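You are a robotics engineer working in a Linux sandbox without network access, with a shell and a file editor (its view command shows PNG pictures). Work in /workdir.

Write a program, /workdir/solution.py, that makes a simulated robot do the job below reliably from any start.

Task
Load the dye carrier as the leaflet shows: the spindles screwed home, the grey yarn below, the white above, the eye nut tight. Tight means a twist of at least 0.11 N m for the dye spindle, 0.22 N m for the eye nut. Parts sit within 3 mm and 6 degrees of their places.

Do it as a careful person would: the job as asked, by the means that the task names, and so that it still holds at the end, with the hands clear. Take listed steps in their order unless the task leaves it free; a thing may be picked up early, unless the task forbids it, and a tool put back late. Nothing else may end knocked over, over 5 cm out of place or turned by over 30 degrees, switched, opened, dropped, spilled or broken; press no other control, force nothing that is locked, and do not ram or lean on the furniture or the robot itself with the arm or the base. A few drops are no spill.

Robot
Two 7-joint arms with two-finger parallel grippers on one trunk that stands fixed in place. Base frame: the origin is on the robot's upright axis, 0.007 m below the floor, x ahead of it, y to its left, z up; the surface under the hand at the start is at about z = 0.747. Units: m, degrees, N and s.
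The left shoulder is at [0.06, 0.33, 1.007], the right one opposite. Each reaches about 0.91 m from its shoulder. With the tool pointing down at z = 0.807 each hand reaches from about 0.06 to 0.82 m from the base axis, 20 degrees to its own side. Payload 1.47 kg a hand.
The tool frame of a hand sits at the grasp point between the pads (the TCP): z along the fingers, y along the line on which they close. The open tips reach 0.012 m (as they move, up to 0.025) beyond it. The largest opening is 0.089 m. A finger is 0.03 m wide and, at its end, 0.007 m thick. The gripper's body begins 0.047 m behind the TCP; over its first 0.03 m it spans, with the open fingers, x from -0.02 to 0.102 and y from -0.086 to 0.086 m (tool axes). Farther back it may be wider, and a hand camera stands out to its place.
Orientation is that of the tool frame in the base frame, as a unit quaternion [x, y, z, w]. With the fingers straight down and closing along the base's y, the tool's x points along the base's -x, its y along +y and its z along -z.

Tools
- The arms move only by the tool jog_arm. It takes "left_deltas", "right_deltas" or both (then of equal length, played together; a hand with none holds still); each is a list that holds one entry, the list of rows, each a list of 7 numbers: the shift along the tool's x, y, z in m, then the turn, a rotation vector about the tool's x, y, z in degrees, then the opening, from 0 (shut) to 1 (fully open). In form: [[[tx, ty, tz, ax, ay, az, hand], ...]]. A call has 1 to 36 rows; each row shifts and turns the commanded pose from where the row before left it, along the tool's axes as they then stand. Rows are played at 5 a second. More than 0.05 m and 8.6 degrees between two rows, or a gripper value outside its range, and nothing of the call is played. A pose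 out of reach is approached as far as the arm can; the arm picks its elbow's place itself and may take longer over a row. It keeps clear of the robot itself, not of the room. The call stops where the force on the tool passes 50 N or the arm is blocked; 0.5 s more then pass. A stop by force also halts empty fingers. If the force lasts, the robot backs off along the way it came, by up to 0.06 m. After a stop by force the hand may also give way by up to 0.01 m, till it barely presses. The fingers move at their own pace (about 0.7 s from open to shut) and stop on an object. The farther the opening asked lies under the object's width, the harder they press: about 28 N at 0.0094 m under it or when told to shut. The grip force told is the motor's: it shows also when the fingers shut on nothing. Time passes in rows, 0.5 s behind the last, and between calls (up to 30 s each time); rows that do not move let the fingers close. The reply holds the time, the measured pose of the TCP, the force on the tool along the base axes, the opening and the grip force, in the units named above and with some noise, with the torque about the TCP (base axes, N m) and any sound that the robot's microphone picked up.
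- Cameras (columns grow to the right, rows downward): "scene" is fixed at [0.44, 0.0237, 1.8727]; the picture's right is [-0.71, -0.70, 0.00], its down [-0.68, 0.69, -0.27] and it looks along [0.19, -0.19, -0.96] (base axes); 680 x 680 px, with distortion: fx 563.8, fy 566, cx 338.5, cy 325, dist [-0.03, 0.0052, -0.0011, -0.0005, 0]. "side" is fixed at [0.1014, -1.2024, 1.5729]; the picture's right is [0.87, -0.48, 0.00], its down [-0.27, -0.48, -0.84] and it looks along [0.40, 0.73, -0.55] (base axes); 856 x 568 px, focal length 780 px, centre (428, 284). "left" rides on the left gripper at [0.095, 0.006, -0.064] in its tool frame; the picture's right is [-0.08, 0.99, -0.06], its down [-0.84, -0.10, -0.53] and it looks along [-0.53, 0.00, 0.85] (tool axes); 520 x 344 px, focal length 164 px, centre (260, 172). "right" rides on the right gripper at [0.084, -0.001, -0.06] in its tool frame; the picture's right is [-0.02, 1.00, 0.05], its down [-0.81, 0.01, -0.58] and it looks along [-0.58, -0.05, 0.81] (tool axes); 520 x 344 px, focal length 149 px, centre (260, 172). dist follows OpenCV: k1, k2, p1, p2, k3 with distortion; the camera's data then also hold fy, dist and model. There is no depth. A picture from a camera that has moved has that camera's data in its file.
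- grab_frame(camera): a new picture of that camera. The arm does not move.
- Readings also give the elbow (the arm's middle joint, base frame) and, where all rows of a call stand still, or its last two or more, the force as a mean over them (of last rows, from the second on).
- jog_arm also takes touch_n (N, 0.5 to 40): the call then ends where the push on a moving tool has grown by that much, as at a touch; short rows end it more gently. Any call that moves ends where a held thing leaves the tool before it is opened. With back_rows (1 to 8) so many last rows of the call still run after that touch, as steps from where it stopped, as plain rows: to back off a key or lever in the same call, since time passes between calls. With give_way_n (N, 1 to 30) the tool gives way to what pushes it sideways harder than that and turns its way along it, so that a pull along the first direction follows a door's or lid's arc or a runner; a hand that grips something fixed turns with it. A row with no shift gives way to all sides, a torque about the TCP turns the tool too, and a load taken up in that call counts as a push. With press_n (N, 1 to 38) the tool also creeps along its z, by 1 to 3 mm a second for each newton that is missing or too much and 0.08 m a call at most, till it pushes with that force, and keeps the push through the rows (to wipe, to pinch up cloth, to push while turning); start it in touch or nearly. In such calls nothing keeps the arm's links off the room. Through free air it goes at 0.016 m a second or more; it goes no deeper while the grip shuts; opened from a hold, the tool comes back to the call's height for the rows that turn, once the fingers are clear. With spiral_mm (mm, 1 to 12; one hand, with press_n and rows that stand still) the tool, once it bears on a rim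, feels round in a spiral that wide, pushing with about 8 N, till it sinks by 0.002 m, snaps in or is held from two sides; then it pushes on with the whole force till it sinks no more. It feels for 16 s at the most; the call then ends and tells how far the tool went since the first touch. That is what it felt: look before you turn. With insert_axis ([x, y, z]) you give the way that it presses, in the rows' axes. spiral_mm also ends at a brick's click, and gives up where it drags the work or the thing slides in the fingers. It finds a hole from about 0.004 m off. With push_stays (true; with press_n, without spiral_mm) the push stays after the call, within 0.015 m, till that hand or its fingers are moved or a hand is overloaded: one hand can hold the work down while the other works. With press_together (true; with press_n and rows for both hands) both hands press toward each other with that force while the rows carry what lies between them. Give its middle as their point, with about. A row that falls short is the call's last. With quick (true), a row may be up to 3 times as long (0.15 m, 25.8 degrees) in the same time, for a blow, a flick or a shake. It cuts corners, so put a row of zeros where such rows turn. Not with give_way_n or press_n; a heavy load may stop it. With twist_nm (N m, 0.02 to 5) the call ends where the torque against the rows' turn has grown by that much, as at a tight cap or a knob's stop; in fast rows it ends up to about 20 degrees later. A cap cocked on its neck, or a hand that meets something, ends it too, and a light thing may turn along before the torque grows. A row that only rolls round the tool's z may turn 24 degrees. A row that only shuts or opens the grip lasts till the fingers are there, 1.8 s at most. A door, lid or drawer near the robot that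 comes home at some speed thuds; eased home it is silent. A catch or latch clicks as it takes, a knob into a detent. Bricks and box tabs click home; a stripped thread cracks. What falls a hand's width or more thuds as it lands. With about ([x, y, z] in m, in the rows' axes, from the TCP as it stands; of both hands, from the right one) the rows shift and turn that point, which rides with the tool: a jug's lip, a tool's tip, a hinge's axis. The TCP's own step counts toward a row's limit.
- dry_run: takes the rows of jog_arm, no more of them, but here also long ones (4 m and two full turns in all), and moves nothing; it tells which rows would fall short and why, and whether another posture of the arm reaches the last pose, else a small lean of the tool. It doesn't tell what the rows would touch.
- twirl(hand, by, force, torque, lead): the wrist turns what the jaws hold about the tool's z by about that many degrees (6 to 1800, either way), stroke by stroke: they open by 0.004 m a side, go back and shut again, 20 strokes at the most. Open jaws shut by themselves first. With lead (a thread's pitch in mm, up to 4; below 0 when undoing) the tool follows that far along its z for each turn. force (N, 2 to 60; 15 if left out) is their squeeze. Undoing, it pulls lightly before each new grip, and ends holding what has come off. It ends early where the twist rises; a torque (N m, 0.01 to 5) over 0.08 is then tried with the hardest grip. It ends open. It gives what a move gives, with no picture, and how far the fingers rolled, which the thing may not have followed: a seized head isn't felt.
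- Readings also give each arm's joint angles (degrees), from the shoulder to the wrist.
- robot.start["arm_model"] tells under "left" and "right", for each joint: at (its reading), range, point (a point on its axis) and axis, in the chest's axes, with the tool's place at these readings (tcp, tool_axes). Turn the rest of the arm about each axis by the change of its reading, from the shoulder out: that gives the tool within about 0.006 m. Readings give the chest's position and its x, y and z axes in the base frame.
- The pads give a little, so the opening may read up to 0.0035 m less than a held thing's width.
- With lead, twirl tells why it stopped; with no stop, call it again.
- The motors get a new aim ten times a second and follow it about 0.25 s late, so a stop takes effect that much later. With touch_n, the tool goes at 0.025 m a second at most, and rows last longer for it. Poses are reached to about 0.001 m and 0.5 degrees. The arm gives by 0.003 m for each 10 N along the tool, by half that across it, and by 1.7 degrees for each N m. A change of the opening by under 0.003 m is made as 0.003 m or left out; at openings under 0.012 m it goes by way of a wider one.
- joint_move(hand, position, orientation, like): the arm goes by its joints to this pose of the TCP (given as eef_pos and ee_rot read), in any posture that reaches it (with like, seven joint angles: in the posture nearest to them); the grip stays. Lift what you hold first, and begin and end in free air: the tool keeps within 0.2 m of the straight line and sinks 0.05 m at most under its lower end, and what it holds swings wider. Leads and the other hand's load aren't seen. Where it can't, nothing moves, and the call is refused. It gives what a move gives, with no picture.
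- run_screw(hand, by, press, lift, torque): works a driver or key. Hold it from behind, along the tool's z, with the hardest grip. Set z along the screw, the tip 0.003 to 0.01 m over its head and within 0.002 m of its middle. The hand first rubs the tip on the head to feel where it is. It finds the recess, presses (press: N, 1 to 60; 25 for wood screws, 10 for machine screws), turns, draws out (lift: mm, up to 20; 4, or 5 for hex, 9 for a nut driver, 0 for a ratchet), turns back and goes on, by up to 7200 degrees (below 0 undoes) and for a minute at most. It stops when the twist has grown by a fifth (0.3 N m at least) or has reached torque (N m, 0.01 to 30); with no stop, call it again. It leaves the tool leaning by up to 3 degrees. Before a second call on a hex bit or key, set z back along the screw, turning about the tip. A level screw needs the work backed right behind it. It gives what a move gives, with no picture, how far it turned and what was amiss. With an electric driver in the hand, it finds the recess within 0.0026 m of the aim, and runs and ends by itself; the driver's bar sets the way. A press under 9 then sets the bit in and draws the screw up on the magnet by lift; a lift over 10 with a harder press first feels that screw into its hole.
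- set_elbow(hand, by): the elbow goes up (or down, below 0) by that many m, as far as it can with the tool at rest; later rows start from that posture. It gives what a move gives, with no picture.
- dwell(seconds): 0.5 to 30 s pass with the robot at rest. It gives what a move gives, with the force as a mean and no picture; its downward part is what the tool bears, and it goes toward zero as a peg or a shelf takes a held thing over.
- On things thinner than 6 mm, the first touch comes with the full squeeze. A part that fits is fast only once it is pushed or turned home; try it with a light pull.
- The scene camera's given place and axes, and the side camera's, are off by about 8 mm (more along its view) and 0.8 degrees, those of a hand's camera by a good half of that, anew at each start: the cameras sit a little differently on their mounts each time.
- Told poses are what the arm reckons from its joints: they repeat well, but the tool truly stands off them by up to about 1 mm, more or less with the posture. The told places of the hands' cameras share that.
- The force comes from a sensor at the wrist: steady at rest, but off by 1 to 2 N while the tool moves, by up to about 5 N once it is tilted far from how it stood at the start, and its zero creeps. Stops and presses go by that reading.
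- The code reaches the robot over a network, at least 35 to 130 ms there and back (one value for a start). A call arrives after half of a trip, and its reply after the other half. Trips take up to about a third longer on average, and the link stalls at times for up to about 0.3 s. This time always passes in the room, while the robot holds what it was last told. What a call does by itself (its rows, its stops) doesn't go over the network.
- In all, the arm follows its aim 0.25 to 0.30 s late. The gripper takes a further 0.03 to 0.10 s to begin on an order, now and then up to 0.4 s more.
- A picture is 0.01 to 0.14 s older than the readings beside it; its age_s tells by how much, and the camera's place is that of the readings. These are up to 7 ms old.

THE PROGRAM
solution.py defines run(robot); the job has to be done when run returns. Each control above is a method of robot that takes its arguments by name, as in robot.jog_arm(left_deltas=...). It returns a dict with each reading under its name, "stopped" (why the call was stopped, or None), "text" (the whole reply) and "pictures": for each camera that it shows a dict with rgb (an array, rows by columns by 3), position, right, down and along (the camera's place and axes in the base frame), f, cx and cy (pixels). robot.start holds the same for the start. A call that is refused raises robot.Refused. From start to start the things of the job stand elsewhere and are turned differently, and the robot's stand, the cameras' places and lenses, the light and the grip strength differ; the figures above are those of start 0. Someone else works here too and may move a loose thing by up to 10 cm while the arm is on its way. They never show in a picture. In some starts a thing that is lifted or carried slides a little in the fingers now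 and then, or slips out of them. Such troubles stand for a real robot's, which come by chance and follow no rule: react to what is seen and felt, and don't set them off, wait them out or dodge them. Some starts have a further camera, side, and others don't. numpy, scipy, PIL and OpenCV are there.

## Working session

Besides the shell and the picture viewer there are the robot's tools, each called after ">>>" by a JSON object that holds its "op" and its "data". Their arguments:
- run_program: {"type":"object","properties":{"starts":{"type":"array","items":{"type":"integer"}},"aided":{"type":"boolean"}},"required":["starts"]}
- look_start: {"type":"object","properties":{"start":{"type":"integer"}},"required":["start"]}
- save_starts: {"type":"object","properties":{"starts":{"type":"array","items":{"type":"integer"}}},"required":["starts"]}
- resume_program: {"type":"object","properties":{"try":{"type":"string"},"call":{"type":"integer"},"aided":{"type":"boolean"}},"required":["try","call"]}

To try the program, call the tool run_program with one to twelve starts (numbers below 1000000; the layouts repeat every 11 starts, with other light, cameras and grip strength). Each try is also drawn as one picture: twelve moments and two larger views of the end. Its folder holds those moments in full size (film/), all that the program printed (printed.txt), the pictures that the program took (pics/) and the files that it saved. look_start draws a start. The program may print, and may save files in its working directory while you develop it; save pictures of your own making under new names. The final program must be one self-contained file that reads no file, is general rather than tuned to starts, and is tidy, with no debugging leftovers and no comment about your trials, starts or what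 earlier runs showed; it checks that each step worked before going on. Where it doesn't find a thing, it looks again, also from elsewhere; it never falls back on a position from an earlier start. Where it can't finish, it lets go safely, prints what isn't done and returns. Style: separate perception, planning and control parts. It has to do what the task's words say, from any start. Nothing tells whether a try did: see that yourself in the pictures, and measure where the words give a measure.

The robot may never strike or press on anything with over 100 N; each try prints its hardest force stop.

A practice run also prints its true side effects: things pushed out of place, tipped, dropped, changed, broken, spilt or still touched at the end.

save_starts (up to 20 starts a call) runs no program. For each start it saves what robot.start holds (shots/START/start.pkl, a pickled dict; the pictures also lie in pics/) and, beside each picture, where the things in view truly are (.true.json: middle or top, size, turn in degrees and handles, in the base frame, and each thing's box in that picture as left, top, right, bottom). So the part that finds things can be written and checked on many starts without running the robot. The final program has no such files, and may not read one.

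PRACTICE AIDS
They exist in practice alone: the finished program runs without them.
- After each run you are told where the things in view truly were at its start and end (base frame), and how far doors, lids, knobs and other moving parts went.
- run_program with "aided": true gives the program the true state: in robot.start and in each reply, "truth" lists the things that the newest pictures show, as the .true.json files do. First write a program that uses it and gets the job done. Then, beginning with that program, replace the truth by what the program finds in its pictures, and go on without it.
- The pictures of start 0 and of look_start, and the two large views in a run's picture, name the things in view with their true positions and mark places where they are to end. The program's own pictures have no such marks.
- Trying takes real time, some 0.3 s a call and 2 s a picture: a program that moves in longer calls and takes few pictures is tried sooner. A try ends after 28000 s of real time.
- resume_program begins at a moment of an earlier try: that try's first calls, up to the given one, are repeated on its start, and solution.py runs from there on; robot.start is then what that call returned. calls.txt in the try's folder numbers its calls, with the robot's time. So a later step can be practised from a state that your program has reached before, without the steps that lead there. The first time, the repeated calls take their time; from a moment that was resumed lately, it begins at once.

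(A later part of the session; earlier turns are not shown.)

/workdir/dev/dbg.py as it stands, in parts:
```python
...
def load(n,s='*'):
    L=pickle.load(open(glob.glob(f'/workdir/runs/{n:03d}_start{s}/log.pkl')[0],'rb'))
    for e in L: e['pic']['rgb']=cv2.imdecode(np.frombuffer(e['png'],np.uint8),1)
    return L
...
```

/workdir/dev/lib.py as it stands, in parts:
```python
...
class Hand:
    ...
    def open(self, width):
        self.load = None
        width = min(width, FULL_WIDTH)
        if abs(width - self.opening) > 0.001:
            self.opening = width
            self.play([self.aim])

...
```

```bash
cd /workdir && cat src/60_plan.py
```

```text
# ======================================================================================================================
# Planning: grasps, places and ways
# ======================================================================================================================

HOVER = 0.075
FLOOR_GAP = 0.0007
PITCHES = (0, 10, -10, 20, -20, 30, -30, 38, -38, 46, -46, 54, -54)
ROLLS = (0, 12, -12, 22, -22, 30, -30, 36, -36)
WORK_REACH = 0.6
LEAST_ELBOW = 28
CARRYING_HEIGHT = 0.09
PARKED = np.array([-85.0, -20, 0, 122, 0, 78, 0])


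@dataclass
class Grasp:
    """A pose of the tool, the width of what it takes there, and the opening with which it comes."""
    pose: Pose
    width: float
    opening: float
    cost: float

    @property
    def hover(self):
        return self.pose.shifted(HOVER * unit(Z - 2 * self.pose.z))


@dataclass
class Plan:
    """An option that was chosen, the arm for it, and the posture in which that arm begins."""
    option: object
    arm: Arm
    posture: np.ndarray
    cost: float


def cheapest(options, assess, patience=np.inf):
    """The cheapest plan, or the cheapest of the first so many that are found.

    Options are (cost, option); assess(option) gives its plans, with what they cost on top.
    """
    best = None
    for cost, option in sorted(options, key=lambda entry: entry[0]):
        if best is not None and (cost >= best.cost or patience <= 0):
            break
        for plan in assess(option):
            plan.cost += cost
            patience -= 1
            if best is None or plan.cost < best.cost:
                best = plan
    return best


def pinch(low, depth, closing, down, pitch):
    """The tool's pose when its pads reach down to `low` and bear on the `depth` above it.

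    The tool leans from `down` by `pitch` about the line of closing; then it is a corner of the pads that is lowest.
    """
    z = rotation(pitch * closing) @ down
    x, angle = np.cross(closing, z), np.radians(abs(pitch))
    if pitch == 0:
        return Pose(low, axes(z, x))
    aside = min((PAD_HALF - depth / 2 * np.sin(angle)) / np.cos(angle), 0.35 * depth * (1 / np.tan(angle) - 1))
    return Pose(low + np.sign(pitch) * (PAD_HALF * x - aside * np.cross(closing, down)), axes(z, x))


def grasps_at(tips, width, cost):
    """Grasps with the middle of the finger tips at this pose: with room to spare, and a narrow one."""
    pose = tips.shifted(-finger_tip(width) * tips.z)
    return [Grasp(pose, width, width + 0.018, cost), Grasp(pose, width, width + 0.008, cost + 0.8)]


def ring_grasps(thing, pitches):
    foot = thing.middle - thing.height / 2 * Z
    for yaw, pitch in product(range(0, 360, 10), pitches):
        depth = min(thing.height - FLOOR_GAP, 0.018 + abs(pitch) * 0.0003)
        bearing_depth = depth / 3 if thing.kind is CONE else depth
        tips = pinch(foot + (thing.height - depth) * Z, bearing_depth, heading(yaw), -Z, pitch)
        yield from grasps_at(tips, 2 * thing.radius, abs(pitch) / 10)


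def lying_grasps(thing, station, radius, depth, square, cost=0.0):
    """Grasps across a round thing that lies on its side, at a station along its axis.

    The square one has the camera toward the thing's foot, which leaves its top free for the other hand.
    """
    axis, centre = thing.pose.z, thing.point(station * Z)
    for roll, pitch, side in [(0, 0, 1)] if square else product(ROLLS, PITCHES, (1, -1)):
        down = rotation(roll * axis) @ axes(axis, -Z)[:, 0]
        reach = depth + abs(pitch) * 0.0001 - abs(roll) * 0.0001
        tips = pinch(centre + reach * down, reach, side * np.cross(axis, down), down, pitch)
        yield from grasps_at(tips, 2 * radius * thing.scale, cost + abs(pitch) / 8 + abs(roll) / 12 + 0.3 * (side < 0))


def star_grasps(thing, pitches):
    for yaw, side, pitch in product(SEAT_BEARINGS, (1, -1), pitches):
        arm = thing.pose.R @ heading(yaw)
        foot = thing.middle + 0.032 * thing.scale * arm - thing.height / 2 * Z
        for under in (-FLOOR_GAP, 0.01) if pitch else (-FLOOR_GAP,):
            tips = pinch(foot - under * Z, thing.height + under, side * np.cross(Z, arm), -Z, pitch)
            cost = abs(pitch) / (10 if under > 0 else 4) + 2 * (side < 0)
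            for grasp in grasps_at(tips, 2 * STAR_ARM * thing.scale, cost):
                yield replace(grasp, opening=grasp.opening + 0.008)


def top_grip(thing):
    """How far above a standing thing's foot the finger tips take it, and its width there."""
    if thing.kind is SPINDLE:
        return thing.height - 0.04, 2 * ROD_RADIUS * thing.scale
    if thing.kind is NUT:
        return NUT_BODY * thing.scale + 0.005, 2 * EYE_WIRE * thing.scale
    return max(thing.height - 0.018, 0), 2 * thing.radius


def top_grasps(thing, yaws):
    """Grasps along a thing's axis, with the camera toward these bearings of the thing."""
    tips, width = top_grip(thing)
    return [Grasp(thing.pose @ Pose((tips + finger_tip(width)) * Z, axes(-Z, heading(yaw))), width, width + 0.02, 0)
            for yaw in yaws]


def grasps(thing, square):
    """The ways to take a thing.  Only `square` ones hold it so that it can be mounted, or passed on upright."""
    pitches = (0,) if square else PITCHES
    if thing.kind is SPINDLE:
        return [grasp for station in (0.055, 0.045, 0.065, 0.075, 0.085)
                for grasp in lying_grasps(thing, station, ROD_RADIUS, 0.007, square, 60 * abs(station - 0.055))]
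    if thing.kind is STAR:
        return star_grasps(thing, pitches)
    if thing.kind is NUT:
        return top_grasps(thing, (0, 180)) if thing.stands else lying_grasps(thing, 0.002, NUT_RADIUS, 0.008, square)
    if thing.stands:
        return ring_grasps(thing, pitches)
    if thing.kind is CONE:
        return ring_grasps(thing, (46, 54) if square else PITCHES)
    return lying_grasps(thing, PACKAGE.height / 2, PACKAGE.radius, 0.01, square)


def resting_axis(thing, leaning):
    """The direction of a thing's z in its nearest way of lying.  If it has no lean, it tips toward `leaning`."""
    z = thing.pose.z
    tilt = np.radians(min([tilt for tilt, _ in thing.kind.rests], key=lambda tilt: abs(tilt - angle_between(z, Z))))
    return np.cos(tilt) * Z + np.sin(tilt) * unit(level(leaning if abs(z[2]) > 0.97 else z))


def crowding(clearance):
    """The cost of coming this close to something."""
    return 2.5 * ramp(clearance, 0.009, 0.001)


@dataclass
class Planner:
    """Chooses grasps, places and ways through the scene as it is known, but for the things that it is `ignoring`."""
    scene: Scene
    arms: list
    ignoring: tuple = ()

    @cached_property
    def stand(self):
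        """Points on the arms' columns and on the pole between them."""
        pole = np.mean([arm.shoulder for arm in self.arms], axis=0)
        columns = [tube(arm.shoulder - 0.27 * Z, arm.shoulder, 0.07) for arm in self.arms]
        return np.vstack([tube(pole - 0.27 * Z, pole + 0.6 * Z, 0.025), *columns])

    def cloud(self, *but):
        return np.vstack([self.stand] + [thing.skin for thing in self.scene.things([*but, *self.ignoring])])

    @property
    def workers(self):
        """The arms that reach all of the base."""
        return [arm for arm in self.arms if norm(level(self.scene.base.pose.p - arm.shoulder)) < WORK_REACH + 0.02]

    def takers(self, thing):
        """The arms that may fetch a part: a worker if it stands, else the one that can pass it on to a worker."""
        workers = self.workers or self.arms
        return workers if thing.stands else [self.arms[1 - self.arms.index(arm)] for arm in workers]

    def blockers(self, planning, point, staying):
        """As few loose parts near a point as have to go for planning(planner) to give a plan."""
        near = [thing for thing in self.scene.loose if thing not in staying and norm(thing.middle - point) < 0.3]
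        near.sort(key=lambda thing: -norm(thing.middle - point))
        if not near or planning(replace(self, ignoring=near)) is None:
            return []
        for thing in list(near):
            fewer = [other for other in near if other is not thing]
            if fewer and planning(replace(self, ignoring=fewer)) is not None:
                near = fewer
        return near

    def reach(self, arm, poses, cloud):
        """The postures in which an arm passes through these poses with its limbs clear, or None."""
        posture = arm.posture(poses[0]) if all(map(arm.may_reach, poses)) else None
        postures = None if posture is None else arm.follow(posture, poses)
        if postures is None or min(posture[3] for posture in postures) < LEAST_ELBOW:
            return None
        clear = min(arm.limb_clearance(posture, cloud, self.scene.table) for posture in postures[::-3])
        return postures if clear > 0.01 else None

    def is_covered(self, thing):
        """Whether another loose part lies over a thing."""
        over = [other.skin for other in self.scene.loose if other not in self.ignoring
                and other.is_near(thing) and other.middle[2] > thing.middle[2] + 0.004]
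        return any(hidden(skin, thing.middle - 10 * Z, thing.hulls(-0.001)).any() for skin in over)

    def grasp(self, thing, arms, square, near=None):
        """The best way for one of the arms to take a thing; if the arm is `near` it in a posture, one from there."""
        if self.is_covered(thing):
            return None
        cloud, own, table = self.cloud(thing), thing.skin, self.scene.table
        cloud = cloud[norm(cloud - thing.middle) < 0.45]
        here = None if near is None else arms[0].pose(near)

        def assess(grasp):
            way = [grasp.hover, grasp.pose, grasp.pose.shifted(0.015 * Z)]
            able = [arm for arm in arms
                    if arm.may_reach(grasp.pose) and lowest(arm.camera_boxes, grasp.pose) > table + 0.008]
            if not able or min(lowest(gripper_boxes(gap), grasp.pose) for gap in (grasp.width, grasp.opening)) < table:
                return
            if box_distances(gripper_boxes(grasp.width), grasp.pose.local(own)).min() < -0.0015:
                return
            for arm in able:
                clear = min(arm.hand_clearance(grasp.pose, grasp.width, cloud),
                            *(arm.hand_clearance(grasp.pose.toward(grasp.hover, share), grasp.opening, cloud)
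                              for share in (0, 0.2, 0.5, 1)))
                postures = self.reach(arm, way, cloud) if clear > 0.001 else None
                if postures is not None:
                    strain = abs(postures[0][6]) / 400 + norm(level(grasp.pose.p - arm.shoulder)) / 2
                    yield Plan(grasp, arm, postures[0], crowding(clear) + strain * (near is None))

        return cheapest([(grasp.cost + (here.gap(grasp.pose)[1] / 60 if here else 0), grasp)
                         for grasp in grasps(thing, square)], assess)

    def placing(self, arm, load, width, targets, lift, near, cloud, suits=lambda target: True):
        """The best of the target poses (cost, pose) for a held thing, to be reached from `lift` above."""
        def assess(target):
            pose = target @ load.pose.inverse()
            above = pose.shifted(lift * Z)
            if not arm.may_reach(above) or lowest(arm.boxes(width + 0.006), pose) < self.scene.table - 0.002:
                return
            clear = min(arm.hand_clearance(pose.toward(above, share), width + 0.012, cloud) for share in (0, 0.5, 1))
            postures = self.reach(arm, [above, pose], cloud) if clear > 0.002 else None
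            if postures is not None and suits(target):
                strain = np.abs(postures[0] - near).max() / 300 + ramp(abs(postures[0][6]), 130, 170)
                yield Plan(target, arm, postures[0], crowding(clear / 2) + strain)

        return cheapest(targets, assess, patience=len(targets) if len(targets) < 50 else 6)

    def wound_back(self, arm, load, targets):
        """The targets, at a cost that is the lower the more room the wrist has to turn a thread in from there."""
        postures = [(arm.posture(target @ load.pose.inverse()), target) for _, target in targets]
        return [(-arm.roll_room(posture)[1] / 15, target) for posture, target in postures if posture is not None]

    def free_places(self, radius, arms, keep_clear=()):
        """Places (cost, point) on the table with room for a thing of this radius, which all these arms reach well.

        `keep_clear` lists strips that have to stay free, each by its two ends and half its width.
        """
        scene, base = self.scene, self.scene.base
        places = np.array(list(product(spaced(0.3, 0.7, 0.02), spaced(-0.56, 0.56, 0.02), [scene.table])))
        room = cKDTree(self.cloud()[:, :2]).query(places[:, :2])[0]
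        for a, b, half_width in [(base.pose.p, base.pose.p, base.radius + 0.02), *keep_clear]:
            room = np.minimum(room, segment_distances(level(places), level(a), level(b)) - half_width)
        inside = np.array([scene.edge_distance(place) for place in places])
        reach = np.array([norm(level(places - arm.shoulder)) for arm in arms])
        good = (room > radius + 0.012) & (inside > radius + 0.05) & (reach.max(0) < 0.64) & (reach.min(0) > 0.33)
        cost = 3 * ramp(room - radius, 0.06, 0.012) + ramp(inside - radius, 0.15, 0.05)
        cost += ramp(norm(places - base.pose.p), 0.3, 0.15)
        return list(zip(cost[good], places[good]))

    def setting_down(self, arm, posture, load, width, keep_clear, share):
        """Where to lay a held thing so that it can be fetched, tipped by this share of the way to how it would lie."""
        tool, table = arm.pose(posture), self.scene.table
        tool = tool.turned(swing(tool.z, -Z))
        held = load.at(tool @ load.pose)
        tip = rotation_vector(swing(held.pose.z, resting_axis(held, -tool.x)))
        takers = self.takers(held.turned(rotation(tip)))
        held = held.turned(rotation(share * tip)).resting_on(table)
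        radius = norm(level(held.skin - held.middle)).max()
        places = self.free_places(radius, [arm] if arm in takers else [arm, *takers], keep_clear)
        places = sorted(((cost + 2 * norm(level(place - held.middle)), place) for cost, place in places),
                        key=lambda entry: entry[0])
        targets = []
        for (cost, place), turn in product(places[:120], (0, 25, -25, 50, -50, 90, -90, 135, -135, 180)):
            follow = bearing(place - arm.shoulder) - bearing(held.middle - arm.shoulder)
            laid = held.turned(rotation((follow + turn) * Z)).shifted(level(place - held.middle))
            targets.append((cost + abs(turn) / 100, laid.pose))

        def suits(target):
            return share < 1 or self.grasp(load.at(target), takers, True) is not None

        return self.placing(arm, load, width, targets, HOVER, posture, self.cloud(), suits)

    def base_way(self):
        """The corners of a way on which to slide the base to where the arms can work on it, and the parts on it."""
        scene, start = self.scene, self.scene.base.pose.p
        others = [*scene.loose, *scene.fixtures.values()]
        feet = [cv2.convexHull(thing.skin[:, :2].astype(np.float32))[:, 0] @ np.eye(2, 3) for thing in others]
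        feet = [np.vstack([segment(a, b)[0][::3] for a, b in zip(foot, np.roll(foot, 1, 0))]) for foot in feet]
        owner, points = np.repeat(np.arange(len(feet)), list(map(len, feet))), np.vstack(feet) + scene.table * Z
        allowed = np.minimum(scene.base.radius + 0.012, norm(points - start) - 0.001)
        fixed = points[owner >= len(scene.loose)]

        def way_cost(way):
            met = np.any([segment_distances(points, a, b) < allowed for a, b in zip(way, way[1:])], axis=0)
            blockers = [others[k] for k in np.unique(owner[met])]
            idle = sum(norm(level(way[-1] - arm.shoulder)) > WORK_REACH for arm in self.arms)
            legs = norm(np.diff(way, axis=0))
            cost = (0, 4, 100)[idle] + 4 * legs.sum() + 0.5 * np.count_nonzero(legs)
            cost += ramp(norm(fixed - way[-1]).min(initial=1), 0.2, 0.11) + 0.4 * ramp(way[-1][0], 0.5, 0.44)
            return cost + sum(1 if thing in scene.loose else 50 for thing in blockers), way, blockers

        goals = [np.array([x, y, scene.table]) for x, y in product(spaced(0.44, 0.62, 0.02), spaced(-0.2, 0.2, 0.02))]
        goals = [goal for goal in goals if scene.edge_distance(goal) > scene.base.radius + 0.04]
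        corners = [start + 0.09 * heading(yaw) for yaw in range(120, 241, 30)]
        ways = [[start, goal] for goal in [start, *goals]] + [[start, *rest] for rest in product(corners, goals)]
        return min(map(way_cost, ways), key=lambda entry: entry[0])[1:]

    def sliding(self, goal):
        """A low grip on the post with which an arm can slide the base to the goal, pushing with a pad's face."""
        base, width = self.scene.base, 2 * POST_RADIUS * self.scene.scale
        shift, cloud, own = level(goal - base.pose.p), self.cloud(base), base.skin
        options = []
        for height, lean, askew in product((0.07, 0.09, 0.11), (50, 62), (0, 20, -20, 40, -40)):
            for side, camera in product((90, -90), (1, -1)):
                z = np.sin(np.radians(lean)) * heading(bearing(shift) + side + askew) - np.cos(np.radians(lean)) * Z
                pose = Pose(base.pose.p + height * Z - 0.004 * z, axes(z, camera * Z))
                options.append((20 * height + abs(askew) / 30, Grasp(pose, width, width + 0.035, 0)))

        def assess(grasp):
            for arm in self.arms:
                clear = min(arm.hand_clearance(grasp.pose, grasp.opening, own),
                            arm.hand_clearance(grasp.hover, grasp.opening, np.vstack([own, cloud])),
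                            *(arm.hand_clearance(grasp.pose.shifted(share * shift), grasp.opening, cloud)
                              for share in spaced(0, 1, 0.2)))
                way = [grasp.hover, grasp.pose, grasp.pose.shifted(shift), grasp.hover.shifted(shift)]
                postures = self.reach(arm, way, cloud) if clear > 0.008 else None
                if postures is not None:
                    yield Plan(grasp, arm, postures[0], crowding(clear / 2) + np.ptp(postures, axis=0).max() / 100)

        return cheapest(options, assess)

    def passing(self, giver, posture, load, width, taker):
        """Where one arm can hold its load upright, low over the table and off the base, for the other to take it.

        The plan's option is the giver's posture and the taker's grasp in the thing's frame.
        """
        scene, cloud, grip, options = self.scene, self.cloud(), load.pose.inverse(), []
        across = 0 if load.kind is NUT else bearing(grip.y)
        holds = top_grasps(load.at(Pose()), (across, across + 180))
        for x, y, height in product((0.4, 0.46, 0.52), (-0.16, 0.04, 0.12, 0.2), (0.2, 0.26, 0.34)):
            place = np.array([x, y * taker.outward, scene.table + height])
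            cost = 5 * height + 2 * ramp(norm(level(place - scene.base.middle)), 0.2, 0.1)
            cost += 2 * ramp(scene.edge_distance(place), 0.2, 0.1)
            for aside, hold in product((90, 70, 50), holds):
                R = rotation((-giver.outward * aside - bearing(grip.z)) * Z)
                options.append((cost + (90 - aside) / 100, (Pose(place - grip.p[2] * Z, R), hold)))
        skin = giver.skin(min(width + 0.012, FULL_WIDTH))
        skin = skin[norm(skin) > 0.04]

        def assess(option):
            thing, hold = option
            give, take = thing @ grip, thing @ hold.pose
            back = give.shifted(-0.06 * give.z)
            clear = min(*(giver.hand_clearance(pose, width, cloud) for pose in (give, back)),
                        taker.hand_clearance(take, hold.opening, cloud), norm(cloud - thing.p).min(),
                        lowest(giver.boxes(width), back) - scene.table)
            if clear < 0.035 or taker.hand_clearance(take, hold.opening, give.apply(skin)) < 0.004:
                return
            giving = self.reach(giver, [give, back], cloud)
            if giving is None or giving[0][3] > 150 or giver.limb_clearance(giving[-1], cloud, scene.table) < 0.03:
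                return
            taking = self.reach(taker, [take.shifted(0.05 * Z), take], np.vstack([cloud, giver.limbs(giving[0])]))
            if taking is not None:
                strain = np.abs(giving[0] - posture).max() / 400 + ramp(taking[0][3], 70, 30)
                yield Plan((giving[0], hold), taker, taking[0], strain + 2 * max(take.x @ give.z, 0))

        return cheapest(options, assess)

    def tightening(self, spindle, arc):
        """A slanting grip on a standing spindle's collar, from which an arm can turn it clockwise through this arc."""
        collar, width = spindle.point((STUD_LENGTH + COLLAR_TOP) / 2 * Z), 2 * COLLAR_RADIUS * spindle.scale
        cloud = self.cloud()
        cloud = cloud[(norm(cloud - collar) > 0.03) & (norm(cloud - collar) < 0.55)]
        options = [(cost, grasps_at(pinch(collar - 0.004 * Z, 0.01, heading(yaw), -Z, pitch), width, 0)[0])
                   for yaw in range(0, 360, 6) for pitch, cost in ((-46, 0), (-54, 0.2), (70, 0.6))]

        def assess(grasp):
            sweep = [grasp.pose.turned(rotation(-angle * Z), collar) for angle in spaced(0, arc, 10)]
            way = [grasp.hover, *sweep]
            for arm in self.workers:
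                if not arm.may_reach(grasp.hover) or lowest(arm.boxes(width), grasp.pose) < self.scene.table + 0.004:
                    continue
                clear = min(arm.hand_clearance(pose, grasp.opening, cloud)
                            for pose in [grasp.pose.toward(grasp.hover, 0.5), *way])
                postures = self.reach(arm, way, cloud) if clear > 0.002 else None
                if postures is not None:
                    strain = ramp(postures[0][3], 125, 160) + 2 * ramp(abs(postures[0][2]), 20, 60)
                    yield Plan(grasp, arm, postures[0], crowding(clear) + strain + np.ptp(postures, axis=0).max() / 60)

        return cheapest(options, assess)

    def viewing(self, arm, point, lean, yaw, distance):
        """A posture in which the open hand points at a point from this far, its camera toward the bearing `yaw`."""
        cloud = self.cloud()
        R = rotation(lean * np.cross(unit(level(point - arm.shoulder)), Z)) @ axes(-Z, heading(yaw))
        pose = Pose(point - R @ (0.03, 0, distance), R)
        postures = self.reach(arm, [pose], cloud) if arm.hand_clearance(pose, FULL_WIDTH, cloud) > 0.025 else None
        return None if postures is None else postures[0]

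    def lookouts(self, near):
        """Arms and postures whose cameras see all of the table between them, those `near` a point first."""
        base = self.scene.base
        points = [base.pose.p + 0.1 * heading(bearing(base.pose.x) + yaw + 60) for yaw in SEAT_BEARINGS]
        points += [np.array([x, y, self.scene.table]) for x, y in product((0.45, 0.75), (-0.5, -0.2, 0.2, 0.5))]
        for point in sorted(points, key=lambda point: norm(level(point - near))):
            arm = min(self.arms, key=lambda arm: norm(point - arm.shoulder))
            yaws = bearing(point - base.pose.p), bearing(point - arm.shoulder)
            postures = (self.viewing(arm, point, lean, yaw, 0.23) for yaw, lean in product(yaws, (0, 25)))
            posture = next((posture for posture in postures if posture is not None), None)
            if posture is not None:
                yield arm, posture


class Router:
    """Finds the postures through which an arm can swing, clear of everything, with its hand as it is."""

    def __init__(self, arm, width, load, cloud, table):
        self.arm, self.width, self.load, self.cloud, self.table = arm, width, load, cloud, table
        self.tree = cKDTree(cloud)

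    def clearance(self, posture):
        arm, pose = self.arm, self.arm.pose(posture)
        clear = min(arm.hand_clearance(pose, self.width, self.cloud), lowest(arm.boxes(self.width), pose) - self.table,
                    arm.limb_clearance(posture, self.cloud, self.table))
        if self.load is None:
            return clear
        skin = pose.apply(self.load.skin[::5])
        return min(clear, self.tree.query(skin, distance_upper_bound=FAR)[0].min(), skin[:, 2].min() - self.table)

    def is_clear(self, a, b, margin):
        """Whether a leg keeps the margin, but for its ends, which may lie closer to things."""
        first, last, span = self.clearance(a), self.clearance(b), max(np.abs(b - a).max(), 1)
        return all(self.clearance(a + (b - a) * done / span)
                   >= min(margin, 0.7 * first + 0.001 * done, 0.7 * last + 0.001 * (span - done))
                   for done in spaced(0, span, 3)[1:-1])

    def lowered(self, posture):
        tool = self.arm.pose(posture)
        foot = min(self.load.at(tool @ self.load.pose).foot, lowest(self.arm.boxes(self.width), tool))
        return self.arm.at_height(posture, tool.p[2] - foot + self.table + CARRYING_HEIGHT)

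    def low_way(self, start, goal, margin):
        """A way on which the load stays low for as long as it can, so that it won't fall far; or None."""
        end = self.arm.pose(goal).p
        span = norm(level(end - self.arm.pose(start).p))
        for rest in np.arange(0.08, min(span - 0.06, 0.3), 0.06):
            low = self.lowered(goal + (start - goal) * rest / span)
            up = self.arm.at_height(low, max(end[2], self.arm.pose(low).p[2]))
            for stops in ([low], [low, up], [self.lowered(start), low, up]):
                if min(map(self.clearance, stops)) > margin and \
                        all(self.is_clear(a, b, margin) for a, b in zip([start, *stops], [*stops, goal])):
                    return [*stops, goal]
        return None

    def exits(self, posture):
        """Postures with the tool drawn back from this one, or raised."""
        tool = self.arm.pose(posture)
        back = (self.arm.follow(posture, [tool.shifted(-0.04 * tool.z)]) or [posture])[-1]
        heights = [height for height in self.table + np.array([0.18, 0.28, 0.4]) if height > tool.p[2]]
        return [back] + [self.arm.at_height(under, height) for under, height in product((posture, back), heights)]

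    def shortest(self, start, goal, stops, margin):
        """The shortest clear way by any of these stops, or None.  A leg is tested when it comes into question."""
        stops = np.array([start, goal, *(stop for stop in stops if self.clearance(stop) > margin)])
        lengths, tested = norm(stops[:, None] - stops) + 30, set()
        while True:
            onward, legs, at = dijkstra(lengths, indices=1, return_predecessors=True)[1], [], 0
            if onward[0] < 0:
                return None
            while at != 1:
                legs.append((at, onward[at]))
                at = onward[at]
            for a, b in legs:
                if (a, b) not in tested and not self.is_clear(stops[a], stops[b], margin):
                    lengths[a, b] = lengths[b, a] = np.inf
                    break
                tested.add((a, b))
            else:
                return [stops[b] for _, b in legs]

    def route(self, start, goal):
        """A way with room to spare if there is one, else a roundabout and closer one, else None."""
        way = self.load and self.low_way(start, goal, 0.03) or self.shortest(start, goal, [], 0.03)
        if way:
            return way
        stops = self.exits(start) + self.exits(goal)
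        stops += [np.array([end[0], *PARKED[1:6], end[6]]) for end in (start, (start + goal) / 2, goal)]
        scattered = np.random.default_rng(0).normal(np.tile([start, goal, *stops], (3, 1)), 12)
        return (self.shortest(start, goal, stops, 0.03)
                or self.shortest(start, goal, [*stops, *np.clip(scattered, self.arm.low, self.arm.high)], 0.015))
```

```bash
cd /workdir && sed -n 120,275p src/20_shapes.py; cat dev/spy.py dev/dbg.py; cat go build.sh
```

```text
        if self.flat:
            shows = heights_over(self.hulls, level(points) + self.middle).max(2).min(1) > -0.0003
            return points[shows], tangents[shows]
        return points, tangents


def heights_over(hulls, points):
    """The signed distance of each point from each plane of each hull."""
    planes = hulls.reshape(-1, 4)
    return (points @ planes[:, :3].T + planes[:, 3]).reshape(len(points), *hulls.shape[:2])


def placed_hulls(hulls, pose, scale=1.0, grown=0.0):
    normals = hulls[..., :3] @ pose.R.T
    return np.concatenate([normals, (scale * hulls[..., 3] - normals @ pose.p - grown)[..., None]], -1)


def hidden(points, eye, hulls):
    """Which points have one of the hulls between them and the eye."""
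    near = heights_over(hulls, points).astype(np.float32)
    slope = heights_over(hulls, eye[None]).astype(np.float32) - near
    with np.errstate(divide="ignore", invalid="ignore"):
        crossing = -near / slope
    enter = np.where(slope < 0, crossing, 0).max(2, initial=0)
    leave = np.where(slope >= 0, crossing, 1).min(2, initial=1)
    return np.any(enter < leave, axis=1)


@dataclass(frozen=True, eq=False)
class Kind:
    """A kind of thing.  Its frame has z up as it is mounted, and the origin in the middle of its underside.

    `rests` lists the ways in which it may lie: the tilt of its z, and the bearings that look different.
    """
    name: str
    count: int
    colour: str
    shape: Shape
    rests: tuple = ((0, (0,)),)

    def attitudes(self):
        return [rotation(yaw * Z) @ rotation(tilt * X) for tilt, yaws in self.rests for yaw in yaws]


# The kit's proportions.  Its true size is found at each start, as a scale common to all parts.
PLATE_RADIUS, PLATE_TOP = 0.095, 0.012
SEAT_CIRCLE, BOSS_RADIUS, BOSS_TOP = 0.062, 0.015, 0.026
POST_RADIUS, POST_SHOULDER, POST_TOP = 0.009, 0.1535, 0.1804
STUD_RADIUS, STUD_LENGTH = 0.005, 0.010
COLLAR_RADIUS, COLLAR_TOP = 0.016, 0.022
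ROD_RADIUS, SPINDLE_LENGTH = 0.008, 0.150
NUT_RADIUS, NUT_BODY, EYE_RADIUS, EYE_WIRE, EYE_HEIGHT = 0.015, 0.016, 0.016, 0.004, 0.0352
STAR_ARM, STAR_THICKNESS, BLOCK_TOP = 0.009, 0.005, 0.0148
SEAT_BEARINGS = (0, 120, 240)
SEATS = SEAT_CIRCLE * heading(np.array(SEAT_BEARINGS))
SPINDLE_FOOT = BOSS_TOP - STUD_LENGTH
THREAD_PITCH = 0.0015


def spindle_solids(at):
    return (Drum(STUD_RADIUS, 0, STUD_LENGTH, at=at), Drum(COLLAR_RADIUS, STUD_LENGTH, COLLAR_TOP, at=at),
            Drum(ROD_RADIUS, COLLAR_TOP, 0.146, at=at), Drum(ROD_RADIUS, 0.146, SPINDLE_LENGTH, 0.0055, at=at))


PACKAGE = Shape(Drum(0.0268, 0.002, 0.0437), Drum(0.0115, 0, 0.046, circles=(0.0088,)))
PACKAGE_RESTS = ((0, (0,)), (90, range(0, 180, 12)))
BASE = Kind("carrier base", 1, "steel",
            Shape(Drum(PLATE_RADIUS, 0, PLATE_TOP), Drum(POST_RADIUS, PLATE_TOP, POST_SHOULDER),
                  Drum(STUD_RADIUS, POST_SHOULDER, POST_TOP),
                  *(Drum(BOSS_RADIUS, PLATE_TOP, BOSS_TOP, circles=(0.0065,), at=seat) for seat in SEATS)),
            ((0, range(0, 120, 4)),))
SPINDLE = Kind("dye spindle", 3, "polished", Shape(*spindle_solids((0, 0, 0))), ((94, range(0, 360, 3)),))
CARRIER = replace(BASE, shape=Shape(*BASE.shape.solids,
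                                    *(solid for seat in SEATS for solid in spindle_solids(seat + SPINDLE_FOOT * Z))))
POST_AND_BOSSES = replace(BASE, shape=Shape(*BASE.shape.solids[1:]))
GREY = Kind("grey package", 3, "grey", PACKAGE, PACKAGE_RESTS)
SPACER = Kind("package spacer", 3, "orange", Shape(Drum(0.024, 0, 0.009, circles=(0.0088,))))
WHITE = Kind("white package", 3, "white", PACKAGE, PACKAGE_RESTS)
CONE = Kind("sealing cone", 3, "black", Shape(Drum(0.022, 0, 0.007), Drum(0.022, 0.007, 0.013, 0.013, (0.0088,))))
STAR = Kind("star plate", 1, "steel",
            Shape(Drum(0.018, 0, STAR_THICKNESS, circles=(0.006,)),
                  *(Drum(0.016, 0, STAR_THICKNESS, circles=(0.0095,), at=seat) for seat in SEATS),
                  *(Box((0.012, -STAR_ARM, 0), (0.051, STAR_ARM, STAR_THICKNESS), yaw) for yaw in SEAT_BEARINGS),
                  flat=True),
            ((0, range(0, 120, 3)),))
WASHER = Kind("thick washer", 1, "yellow", Shape(Drum(0.015, 0, 0.008, circles=(0.006,))))
NUT = Kind("eye nut", 1, "polished",
           Shape(Drum(NUT_RADIUS, 0, NUT_BODY, circles=(0.006,)), Loop(EYE_RADIUS, EYE_WIRE, EYE_HEIGHT)),
           ((103, range(0, 360, 12)), (0, range(0, 180, 15))))
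RACK = Kind("rack", 1, "wood",
            Shape(Box((-0.088, -0.028, 0), (0.088, 0.028, 0.024)),
                  *(Drum(0.0055, 0.0235, 0.024, at=(x, 0, 0)) for x in (-0.062, 0, 0.062))),
            ((0, range(0, 180, 3)),))
BLOCK = Kind("block", 1, "wood", Shape(Drum(0.0385, 0, BLOCK_TOP)))
LEAFLET = Kind("leaflet", 1, "print", Shape(Box((-0.225, -0.001, 0), (0.225, 0.001, 0.32), step=0.01)),
               ((30, range(60, 121, 2)),))


@dataclass(eq=False)
class Thing:
    """One thing at its place.  `score`, from 0 to 1, tells how well it matched the last picture."""
    kind: Kind
    pose: Pose
    scale: float
    score: float = 0.0

    def point(self, local):
        return self.pose.apply(self.scale * np.asarray(local))

    def at(self, pose):
        return replace(self, pose=pose)

    def shifted(self, shift):
        return self.at(self.pose.shifted(shift))

    def turned(self, R):
        return self.at(self.pose.turned(R, self.middle))

    def resting_on(self, z):
        return self.shifted((z - self.foot) * Z)

    def is_near(self, other, margin=0.0):
        return norm(self.middle - other.middle) < self.extent + other.extent + margin

    def hulls(self, grown=0.0):
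        return placed_hulls(self.kind.shape.hulls, self.pose, self.scale, grown)

    @property
    def stands(self):
        """Whether it is the way up in which it is mounted."""
        return self.pose.z[2] > 0.7

    @property
    def middle(self):
        return self.point(self.kind.shape.middle)

    @property
    def skin(self):
        return self.point(self.kind.shape.skin)

    @property
    def foot(self):
        return self.skin[:, 2].min()

    @property
    def height(self):
        return self.scale * self.kind.shape.height

    @property
    def radius(self):
        return self.scale * self.kind.shape.radius

    @property
    def extent(self):
        """The radius of a ball round its middle that holds all of it."""
        return np.hypot(self.radius, self.height / 2)
import pickle as _pk, time as _tm, traceback as _tb, sys as _sys
_LOG=[]; _OUT=open('trace.txt','w')
def say(*a): print(*a,file=_OUT,flush=True)
def _r(v,n=4): return np.round(np.asarray(v,float),n).tolist()
def desc(t): return f"{t.kind.name[:14]} m={_r(t.middle)} yaw={bearing(t.pose.x):.1f} z={_r(t.pose.z,3)} s={t.scale:.4f} sc={t.score:.2f}"
_call=Link.call
def _spy(self,control,**a):
    st=[f.name for f in _tb.extract_stack()[:-1] if f.name not in('play','call','run','<module>','picture')][-3:]
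    try: r=_call(self,control,**a)
    except Exception as e: say('REFUSED',e,_r(a['like'],0) if 'like' in a else '',_r(a['position'],3) if 'position' in a else ''); raise
    Link.n=getattr(Link,'n',0)+1
    if control=='grab_frame':
        W=_W[0]; h=[x for x in W.hands if x.side==a['camera']]
        pk=lambda t:(t.kind.name,t.kind is CARRIER,t.pose.p,t.pose.R,t.scale)
        _LOG.append(dict(n=Link.n,tag='/'.join(st),cam=a['camera'],pic=r['pictures'][a['camera']],truth=r.get('truth'),state={k:v for k,v in self.readings.items() if k not in('pictures','text','truth')},
            mount=(h[0].mount.p,h[0].mount.R) if h else None,tone=h[0].table_tone if h else None,load=pk(h[0].load) if h and h[0].load else None,table=W.scene.table,things=[pk(t) for t in W.scene.things()]))
        say(Link.n,'PIC',len(_LOG)-1,a['camera'],'/'.join(st))
    else:
        h=a.get('hand') or ('left' if 'left_deltas' in a else 'right')
        ex=[l.replace('the force on the tool changed by as much as was asked; the commanded pose','TOUCH|').split('|')[0][:100] for l in r['text'].split('\n') if not l.startswith(('chest','left_','right_','time')) and 'joints allow' not in l]
        dq=np.abs(np.array(a['like'])-r[h+'_joint angles']).max() if 'like' in a else 0
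        say(Link.n,r['time'],h[0],'/'.join(st),*r[h+'_eef_pos'],'F',*r[h+'_wrist_force'],'T',*r[h+'_wrist_torque'],'w',r[h+'_width'],'q7',r[h+'_joint angles'][6],f'dq={dq:.0f}' if dq>5 else '',*ex)
    return r
Link.call=_spy
_W=[]; _init=Workshop.__init__
def _ini(self,robot):
    _W[:]=[self]
    if 'left' not in robot.start.get('pictures',{}) or 'right' not in robot.start['pictures']:
        if 'left_eef_pos' not in robot.start: robot.start.update(robot.dwell(seconds=.5)); Link.n=getattr(Link,'n',0)+1
        robot.start['pictures']={c:robot.grab_frame(camera=c)['pictures'][c] for c in('left','right')}; Link.n=getattr(Link,'n',0)+2
    _init(self,robot)
_CONST={k:v for k,v in list(globals().items()) if isinstance(v,Kind) or isinstance(v,type) and v.__module__==Pose.__module__}
class _P(_pk.Pickler):
    def persistent_id(s,o):
        if isinstance(o,Link): return 'link'
        if isinstance(o,(Kind,type)): return next((k for k,v in _CONST.items() if v is o),None)
def checkpoint(W,tag='',sfx=''):
    import os; os.makedirs('ck',exist_ok=True); n=getattr(Link,'n',0)
    W._readings={k:v for k,v in W.link.readings.items() if k not in('pictures','text')}
    with open(f'ck/{n}{sfx}.pkl','wb') as f: _P(f).dump(W.__dict__)
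    say('CHECKPOINT',n,tag)
def restore(cls,robot,name,n):
    Link.n=n; W=cls(robot)
    class U(_pk.Unpickler):
        def persistent_load(s,k): return W.link if k=='link' else _CONST[k]
    W.__dict__.update(U(open(f'/workdir/runs/{name}/ck/{n}.pkl','rb')).load()); return W
Workshop.__init__=_ini
_rc=Scene.read_close
def _rc2(self,view,target,*a):
    m=target.middle; ok=_rc(self,view,target,*a); tr=_LOG[-1]['truth'] or []
    e=min([target.middle-t['centre'] for t in tr],key=norm,default=np.zeros(3))
    say('   SEE',ok,desc(target),'moved',_r((target.middle-m)*1000,1),'err',_r(e*1000,1)); return ok
Scene.read_close=_rc2
_ro=Scene.read_overhead
def _ro2(self,view):
    _ro(self,view); say('   SURVEY',*[f"{t.kind.name.split()[-1 if t.kind.shape is not PACKAGE else 0]}({t.middle[0]:.2f},{t.middle[1]:.2f},{t.score:.2f})" for t in [self.base,*self.loose,*self.fixtures.values()] if t])
Scene.read_overhead=_ro2
def dump():
    for e in _LOG:
        if 'rgb' in e['pic']: e['pic']=dict(e['pic']); e['png']=cv2.imencode('.png',e['pic'].pop('rgb'))[1].tobytes()
    _pk.dump(_LOG,open('log.pkl','wb'))
def guarded(f):
    def run(robot):
        try: f(robot)
        except Exception: say(_tb.format_exc()); print(_tb.format_exc()[-90:])
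        finally: dump()
    return run

_rb=Scene.read_base
def _rb2(self,view,*a):
    p=self.base.pose; ok=_rb(self,view,*a); say('   BASE',ok,desc(self.base),'moved',_r((self.base.pose.p-p.p)*1000,1)); return ok
Scene.read_base=_rb2
_rl=read_load
def _true(m,name=''): return min([t['centre']-m for t in _LOG[-1]['truth'] or [] if name.split()[-1] in t['name']],key=norm,default=np.zeros(3))
def read_load(view,load,tool):
    s=_rl(view,load,tool); h=[h for h in _W[0].hands if h.side==_LOG[-1]['cam']][0]
    say('   LOAD',load.kind.name,'d',_r((s.middle-load.middle)*1000,1),'rot',_r(rotation_vector(s.pose.R@load.pose.R.T)[1],1),f'sc={s.score:.2f}','TRUE',_r(_true(h.held.middle,load.kind.name)@tool.R*1000,1)); return s
_hp=Scene.height_on_peg
def _hp2(self,view,part):
    r=_hp(self,view,part); p=part.at(self.base.pose@part.pose)
    say('   PEG',part.kind.name,r and round(r,4),'sc',round(match(view,p.shifted((r or 0)*Z),view.colours[p.kind.colour],1,self.covers(p)).score,2),'true',_r(_true(p.middle,part.kind.name)*1000,1)); return r
Scene.height_on_peg=_hp2
_to=Workshop.touch
def _to2(self,hand,point,d):
    z=_to(self,hand,point,d); say('   TOUCH',_r(point),'rise',_r((z-point[2])*1000,1)); return z
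Workshop.touch=_to2
_th=Job.thread_on
def _th2(self,*a):
    r=_th(self,*a); say('   SEATED',r); return r
Job.thread_on=_th2
_ss=Scene.set_scale
def _ss2(self,k):
    say('   SCALE',_r(k),'true',_r([t['size'][2]/.1804 for t in _LOG[0]['truth'] or [] if 'base' in t['name']])); _ss(self,k)
Scene.set_scale=_ss2
_ps=Job.persist
def _ps2(self,method,*a):
    self.done=getattr(self,'done',0); checkpoint(self,f'step {self.done} {method.__name__} '+' '.join(x.name for x in a if isinstance(x,Kind)))
    if self.done>=globals().get('STOP_AT',99): raise SystemError('dev stop')
    ok=_ps(self,method,*a); self.done+=1; return ok
Job.persist=_ps2
def _mi(self,*a):
    Exception.__init__(self,*a); 
    if isinstance(self,Refusal): return
    say('MISHAP',*a); Mishap.n=getattr(Mishap,'n',0)+1; checkpoint(_W[0],'mishap','m')
    if Mishap.n>=globals().get('MAX_MISHAPS',99): raise SystemError(f'dev stop: {a}')
Mishap.__init__=_mi
@guarded
def run(robot):
    if 'RESUME' in globals():
        J=restore(Job,robot,*RESUME); st=Job.steps; k=J.done; Job.steps=lambda s:st(s)[k:]
    else: J=Job(robot)
    J.run()
import sys; sys.path.insert(0,'/workdir/dev')
from lib import *
import pickle, json, time, glob
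from view import mosaic
np.set_printoptions(precision=4,suppress=True,linewidth=170)
def rgb_of(view): return np.clip(np.exp(view.tone)-8,0,255).astype(np.uint8)
def draw(view,things,k=3,crop=None,size=130,rgb=None,covers=None,gamma=1):
    im=rgb_of(view) if rgb is None else rgb
    if gamma!=1: im=(255*(im/255.)**gamma).astype(np.uint8)
    im=cv2.resize(im,None,fx=k,fy=k,interpolation=cv2.INTER_CUBIC)
    cols=[(255,0,0),(0,255,0),(0,255,255),(255,0,255),(255,255,0)]
    for i,t in enumerate(things):
        for p in view.outline(t,covers)[1]:
            x,y=np.rint((p+.5)*k-.5).astype(int); im[y:y+2,x:x+2]=cols[i%5]
    if crop is not None:
        c=(view.project(crop)+.5)*k
        im=cv2.getRectSubPix(im,(int(size*k),int(size*k)),(float(round(c[0]))+.5,float(round(c[1]))+.5))
    return im
def desc(t): return f"{t.kind.name[:14]} p={t.pose.p} yaw={bearing(t.pose.x):.1f} z={np.round(t.pose.z,3)} s={t.scale:.4f} sc={t.score:.2f}"
KINDS={k.name:k for k in (BASE,SPINDLE,GREY,SPACER,WHITE,CONE,STAR,WASHER,NUT,RACK,BLOCK,LEAFLET)}
def unpk(t): return Thing(CARRIER if t[1] else KINDS[t[0]],Pose(t[2],t[3]),t[4])
def load(n,s='*'):
    L=pickle.load(open(glob.glob(f'/workdir/runs/{n:03d}_start{s}/log.pkl')[0],'rb'))
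    for e in L: e['pic']['rgb']=cv2.imdecode(np.frombuffer(e['png'],np.uint8),1)
    return L
def tool(e,h=None):
    h=h or e['cam']; return Pose(e['state'][h+'_eef_pos'],Rotation.from_quat(e['state'][h+'_ee_rot']).as_matrix())
def mkview(e,mount=None):
    if e['cam'] in('scene','side'):
        v=View(e['pic']); v.table_tone=v.tone_at(TABLE_MIDDLE); return v
    hulls=np.array([Box(a,b).hulls[0] for a,b in gripper_boxes(e['state'][e['cam']+'_width'])])
    v=View(e['pic'],mount or Pose(*e['mount']),placed_hulls(hulls,tool(e),grown=.001),e['tone'])
    if e['tone'] is None: v.table_tone=v.tone_at(TABLE_MIDDLE)
    return v
import lib as _lib
class FakeLink:
    def __init__(s): s.readings={}
def ck(n,s,call):
    d=glob.glob(f'/workdir/runs/{n:03d}_start{s}')[0]; L=FakeLink()
    class U(pickle.Unpickler):
        def persistent_load(s,k): return L if k=='link' else getattr(_lib,k)
    W=Job.__new__(Job); W.__dict__.update(U(open(f'{d}/ck/{call}.pkl','rb')).load()); L.readings=getattr(W,'_readings',{}); return W
#!/bin/bash
# go "python options" : dev build
cd /workdir; echo "$1" > /tmp/o.py; ./build.sh dev/spy.py /tmp/o.py && python3 -m py_compile solution.py
#!/bin/bash
# usage: build.sh [extra dev files...]  -> dev/lib.py (clean) and solution.py (clean + extras)
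cd /workdir
python3 - "$@" <<'P'
import glob,sys
s='\n\n\n'.join(open(f).read().strip('\n') for f in sorted(glob.glob('src/*.py')))+'\n'
open('dev/lib.py','w').write(s)
open('solution.py','w').write(s+''.join('\n\n'+open(f).read() for f in sys.argv[1:]))
P
```

```bash
cd /workdir && cp -r src /tmp/src_027 && cat dev/t_survey.py && cat dev/sub.py && cat sm t tr mk && python3 - <<'P'
import json
for s in (0,4,8):
    d=json.load(open(f'/workdir/shots/{s}/pics/000_scene.true.json'))
    for t in (d if isinstance(d,list) else d.get('things',d)):
        if 'rack' in t['name'] or 'block' in t['name']: print(s,t)
P
```

```text
# usage: t_survey.py k n : survey test on start pictures (arms masked) and arm-free pictures
exec(open('/workdir/dev/dbg.py').read())
cv2.setNumThreads(1)
LAB=json.load(open('/workdir/dev/labels.json')) if glob.glob('/workdir/dev/labels.json') else {}
def cases():
    for s in range(11):
        e=[e for e in load(25 if s!=4 else 17,s) if e['cam']=='scene'][0]; yield f'r{s}',s,e['pic'],e['truth'],None
    if len(sys.argv)>3:
        for s in range(11,int(sys.argv[3])):
            S=pickle.load(open(f'/workdir/shots/{s}/start.pkl','rb')); T=json.load(open(glob.glob(f'/workdir/shots/{s}/pics/*scene*.true.json')[0]))
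            yield f's{s}',s%11,S['pictures']['scene'],T if isinstance(T,list) else T['things'],S
init=Survey.__init__; find=Survey.find
for i,(name,lay,pic,T,S) in enumerate(cases()):
    if i%int(sys.argv[2])!=int(sys.argv[1]): continue
    v=View(pic); v.table_tone=v.tone_at(TABLE_MIDDLE); mask=np.zeros(v.size[::-1],np.uint8)
    if S:
        for side in('left','right'):
            a=Arm(side,S); pts,_,tl=a.chain(np.array(S[side+'_joint angles'])); J=[pts[0]-.27*Z,*pts,tl.p-.15*tl.z]
            for p,q in zip(J,J[1:]): cv2.line(mask,v.project(p).astype(int),v.project(q).astype(int),1,int(.15*v.pixels_per_metre(q if q[2]>p[2] else p)))
            cv2.fillConvexPoly(mask,cv2.convexHull(v.project(tl.apply(a.skin(.088))).astype(np.int32)),1)
        mask=cv2.dilate(mask,disc(14))
    def ini(s,*a,**k): init(s,*a,**k); s.zone&=mask==0; s.last=globals().setdefault('SV',[]).append(s)
    Survey.__init__=ini; SV=[]
    sc=Scene(); t0=time.time(); sc.read_overhead(v); dt=time.time()-t0
    if sc.base is None: print(name,'NO BASE'); continue
    tr=[(t['name'],np.array(t['centre']),None) for t in T if 'spindle' not in t['name']]+[(n,np.array(p),np.array(z)) for n,p,z in LAB.get(str(lay),[])]
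    off=level(tr[0][1]-sc.base.middle); out=[]; lo={}
    if norm(off)>.06: print(name,'BASE OFF'); continue
    for t in sc.loose:
        w=t.kind.name.split()[0 if t.kind.shape is PACKAGE else -1]
        c=[x for x in tr if w in x[0] and norm(level(x[1]-t.middle-off))<.03]
        if not c: out.append(f'FALSE:{w}({t.middle[0]:.2f},{t.middle[1]:.2f}){t.score:.2f}'); continue
        if c[0][2] is not None and angle_between(c[0][2],t.pose.z)>25: out.append(f'TURN:{w}{angle_between(c[0][2],t.pose.z):.0f}/{t.score:.2f}')
        tr=[x for x in tr if x is not c[0]]; lo[w]=min(lo.get(w,1),t.score)
    big=cv2.dilate(mask,disc(14))
    for n,p,z in tr[1:]:
        px=np.clip(v.project(np.array([p-off+k*(.06*z if 'spin' in n else 0) for k in(-1,0,1)])).astype(int),0,v.size-1)
        if not big[px[:,1],px[:,0]].any(): out.append(f'MISS:{n}({p[0]:.2f},{p[1]:.2f})')
    nxt=[max([t.score for t in SV[0].candidates(k,sc.scale,{})],default=0) for k in(SPINDLE,NUT)]
    print(name,f"{dt:.0f}s sp {lo.get('spindle',0):.2f}/{nxt[0]:.2f} nut {lo.get('nut',0):.2f}/{nxt[1]:.2f}",'' if RACK in sc.fixtures else 'NORACK','' if LEAFLET in sc.fixtures else 'NOLEAF',*out,flush=True)
    if not LAB: pickle.dump((pic,[(t.kind.name,False,t.pose.p,t.pose.R,t.scale) for t in sc.things()],off),open(f'/tmp/sv_{name}.pkl','wb'))
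def sub(f,*pairs):
    s=open('/workdir/'+f).read()
    for a,b in pairs:
        assert a in s,(f,a); s=s.replace(a,b)
    open('/workdir/'+f,'w').write(s)
#!/bin/bash
# sm N : summary of the runs of batch N
for d in $(ls -dv /workdir/runs/$(printf %03d $1)_*); do echo "== $(basename $d) $(grep CHECKPOINT.*step $d/trace.txt | tail -1)"; awk '/CHECKPOINT.*step/{s=$4" "$5; k=$2} /^[0-9]/{c=$1} /^MISHAP/{print "  ",c,"(ck "k")",s,$0} /^[A-Za-z]*Error/&&!/SystemError/{print} /heard/&&!/left the tool/{print "   ",$1,$4,substr($0,index($0,"heard"),30)}' $d/trace.txt | cut -c1-170; done
#!/bin/bash
# t [batch [start]] : print trace of a run (default last)
if [ -n "$1" ]; then d=$(ls -d /workdir/runs/$(printf %03d $1)_start${2:-*}); else d=$(ls -d /workdir/runs/*/ | tail -1); fi
if grep -q "^SystemError" $d/trace.txt; then sed '/^Traceback/,$d' $d/trace.txt; else cat $d/trace.txt; fi | sed -e 's/carrier base//; s/z=\[-\?0.0, -\?0.0, 1.0\]//; s/persist\///; s/; the comman.*//; s/stopped in row/ST/; s/ (\(left\|right\) hand)//' | cut -c1-190
#!/bin/bash
# tr batch start from to
/workdir/t $1 $2 | awk -v a=$3 -v b=$4 '/^[0-9]/{c=$1} c>=a&&c<=b' | sed 's/ T [-0-9. ]* w / w /'
#!/bin/bash
# mk from to : mock runs on two cores
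cd /workdir; export OMP_NUM_THREADS=1 OPENBLAS_NUM_THREADS=1; ./build.sh; cp dev/lib.py /tmp/lib_used.py
if [ $# = 2 ]; then L=$(seq $1 $2); else L="$@"; fi
echo $L | tr ' ' '\n' | xargs -P2 -n1 python3 dev/mock.py 2>&1 | sed "s,np.float64,,g" | cut -c1-300
```

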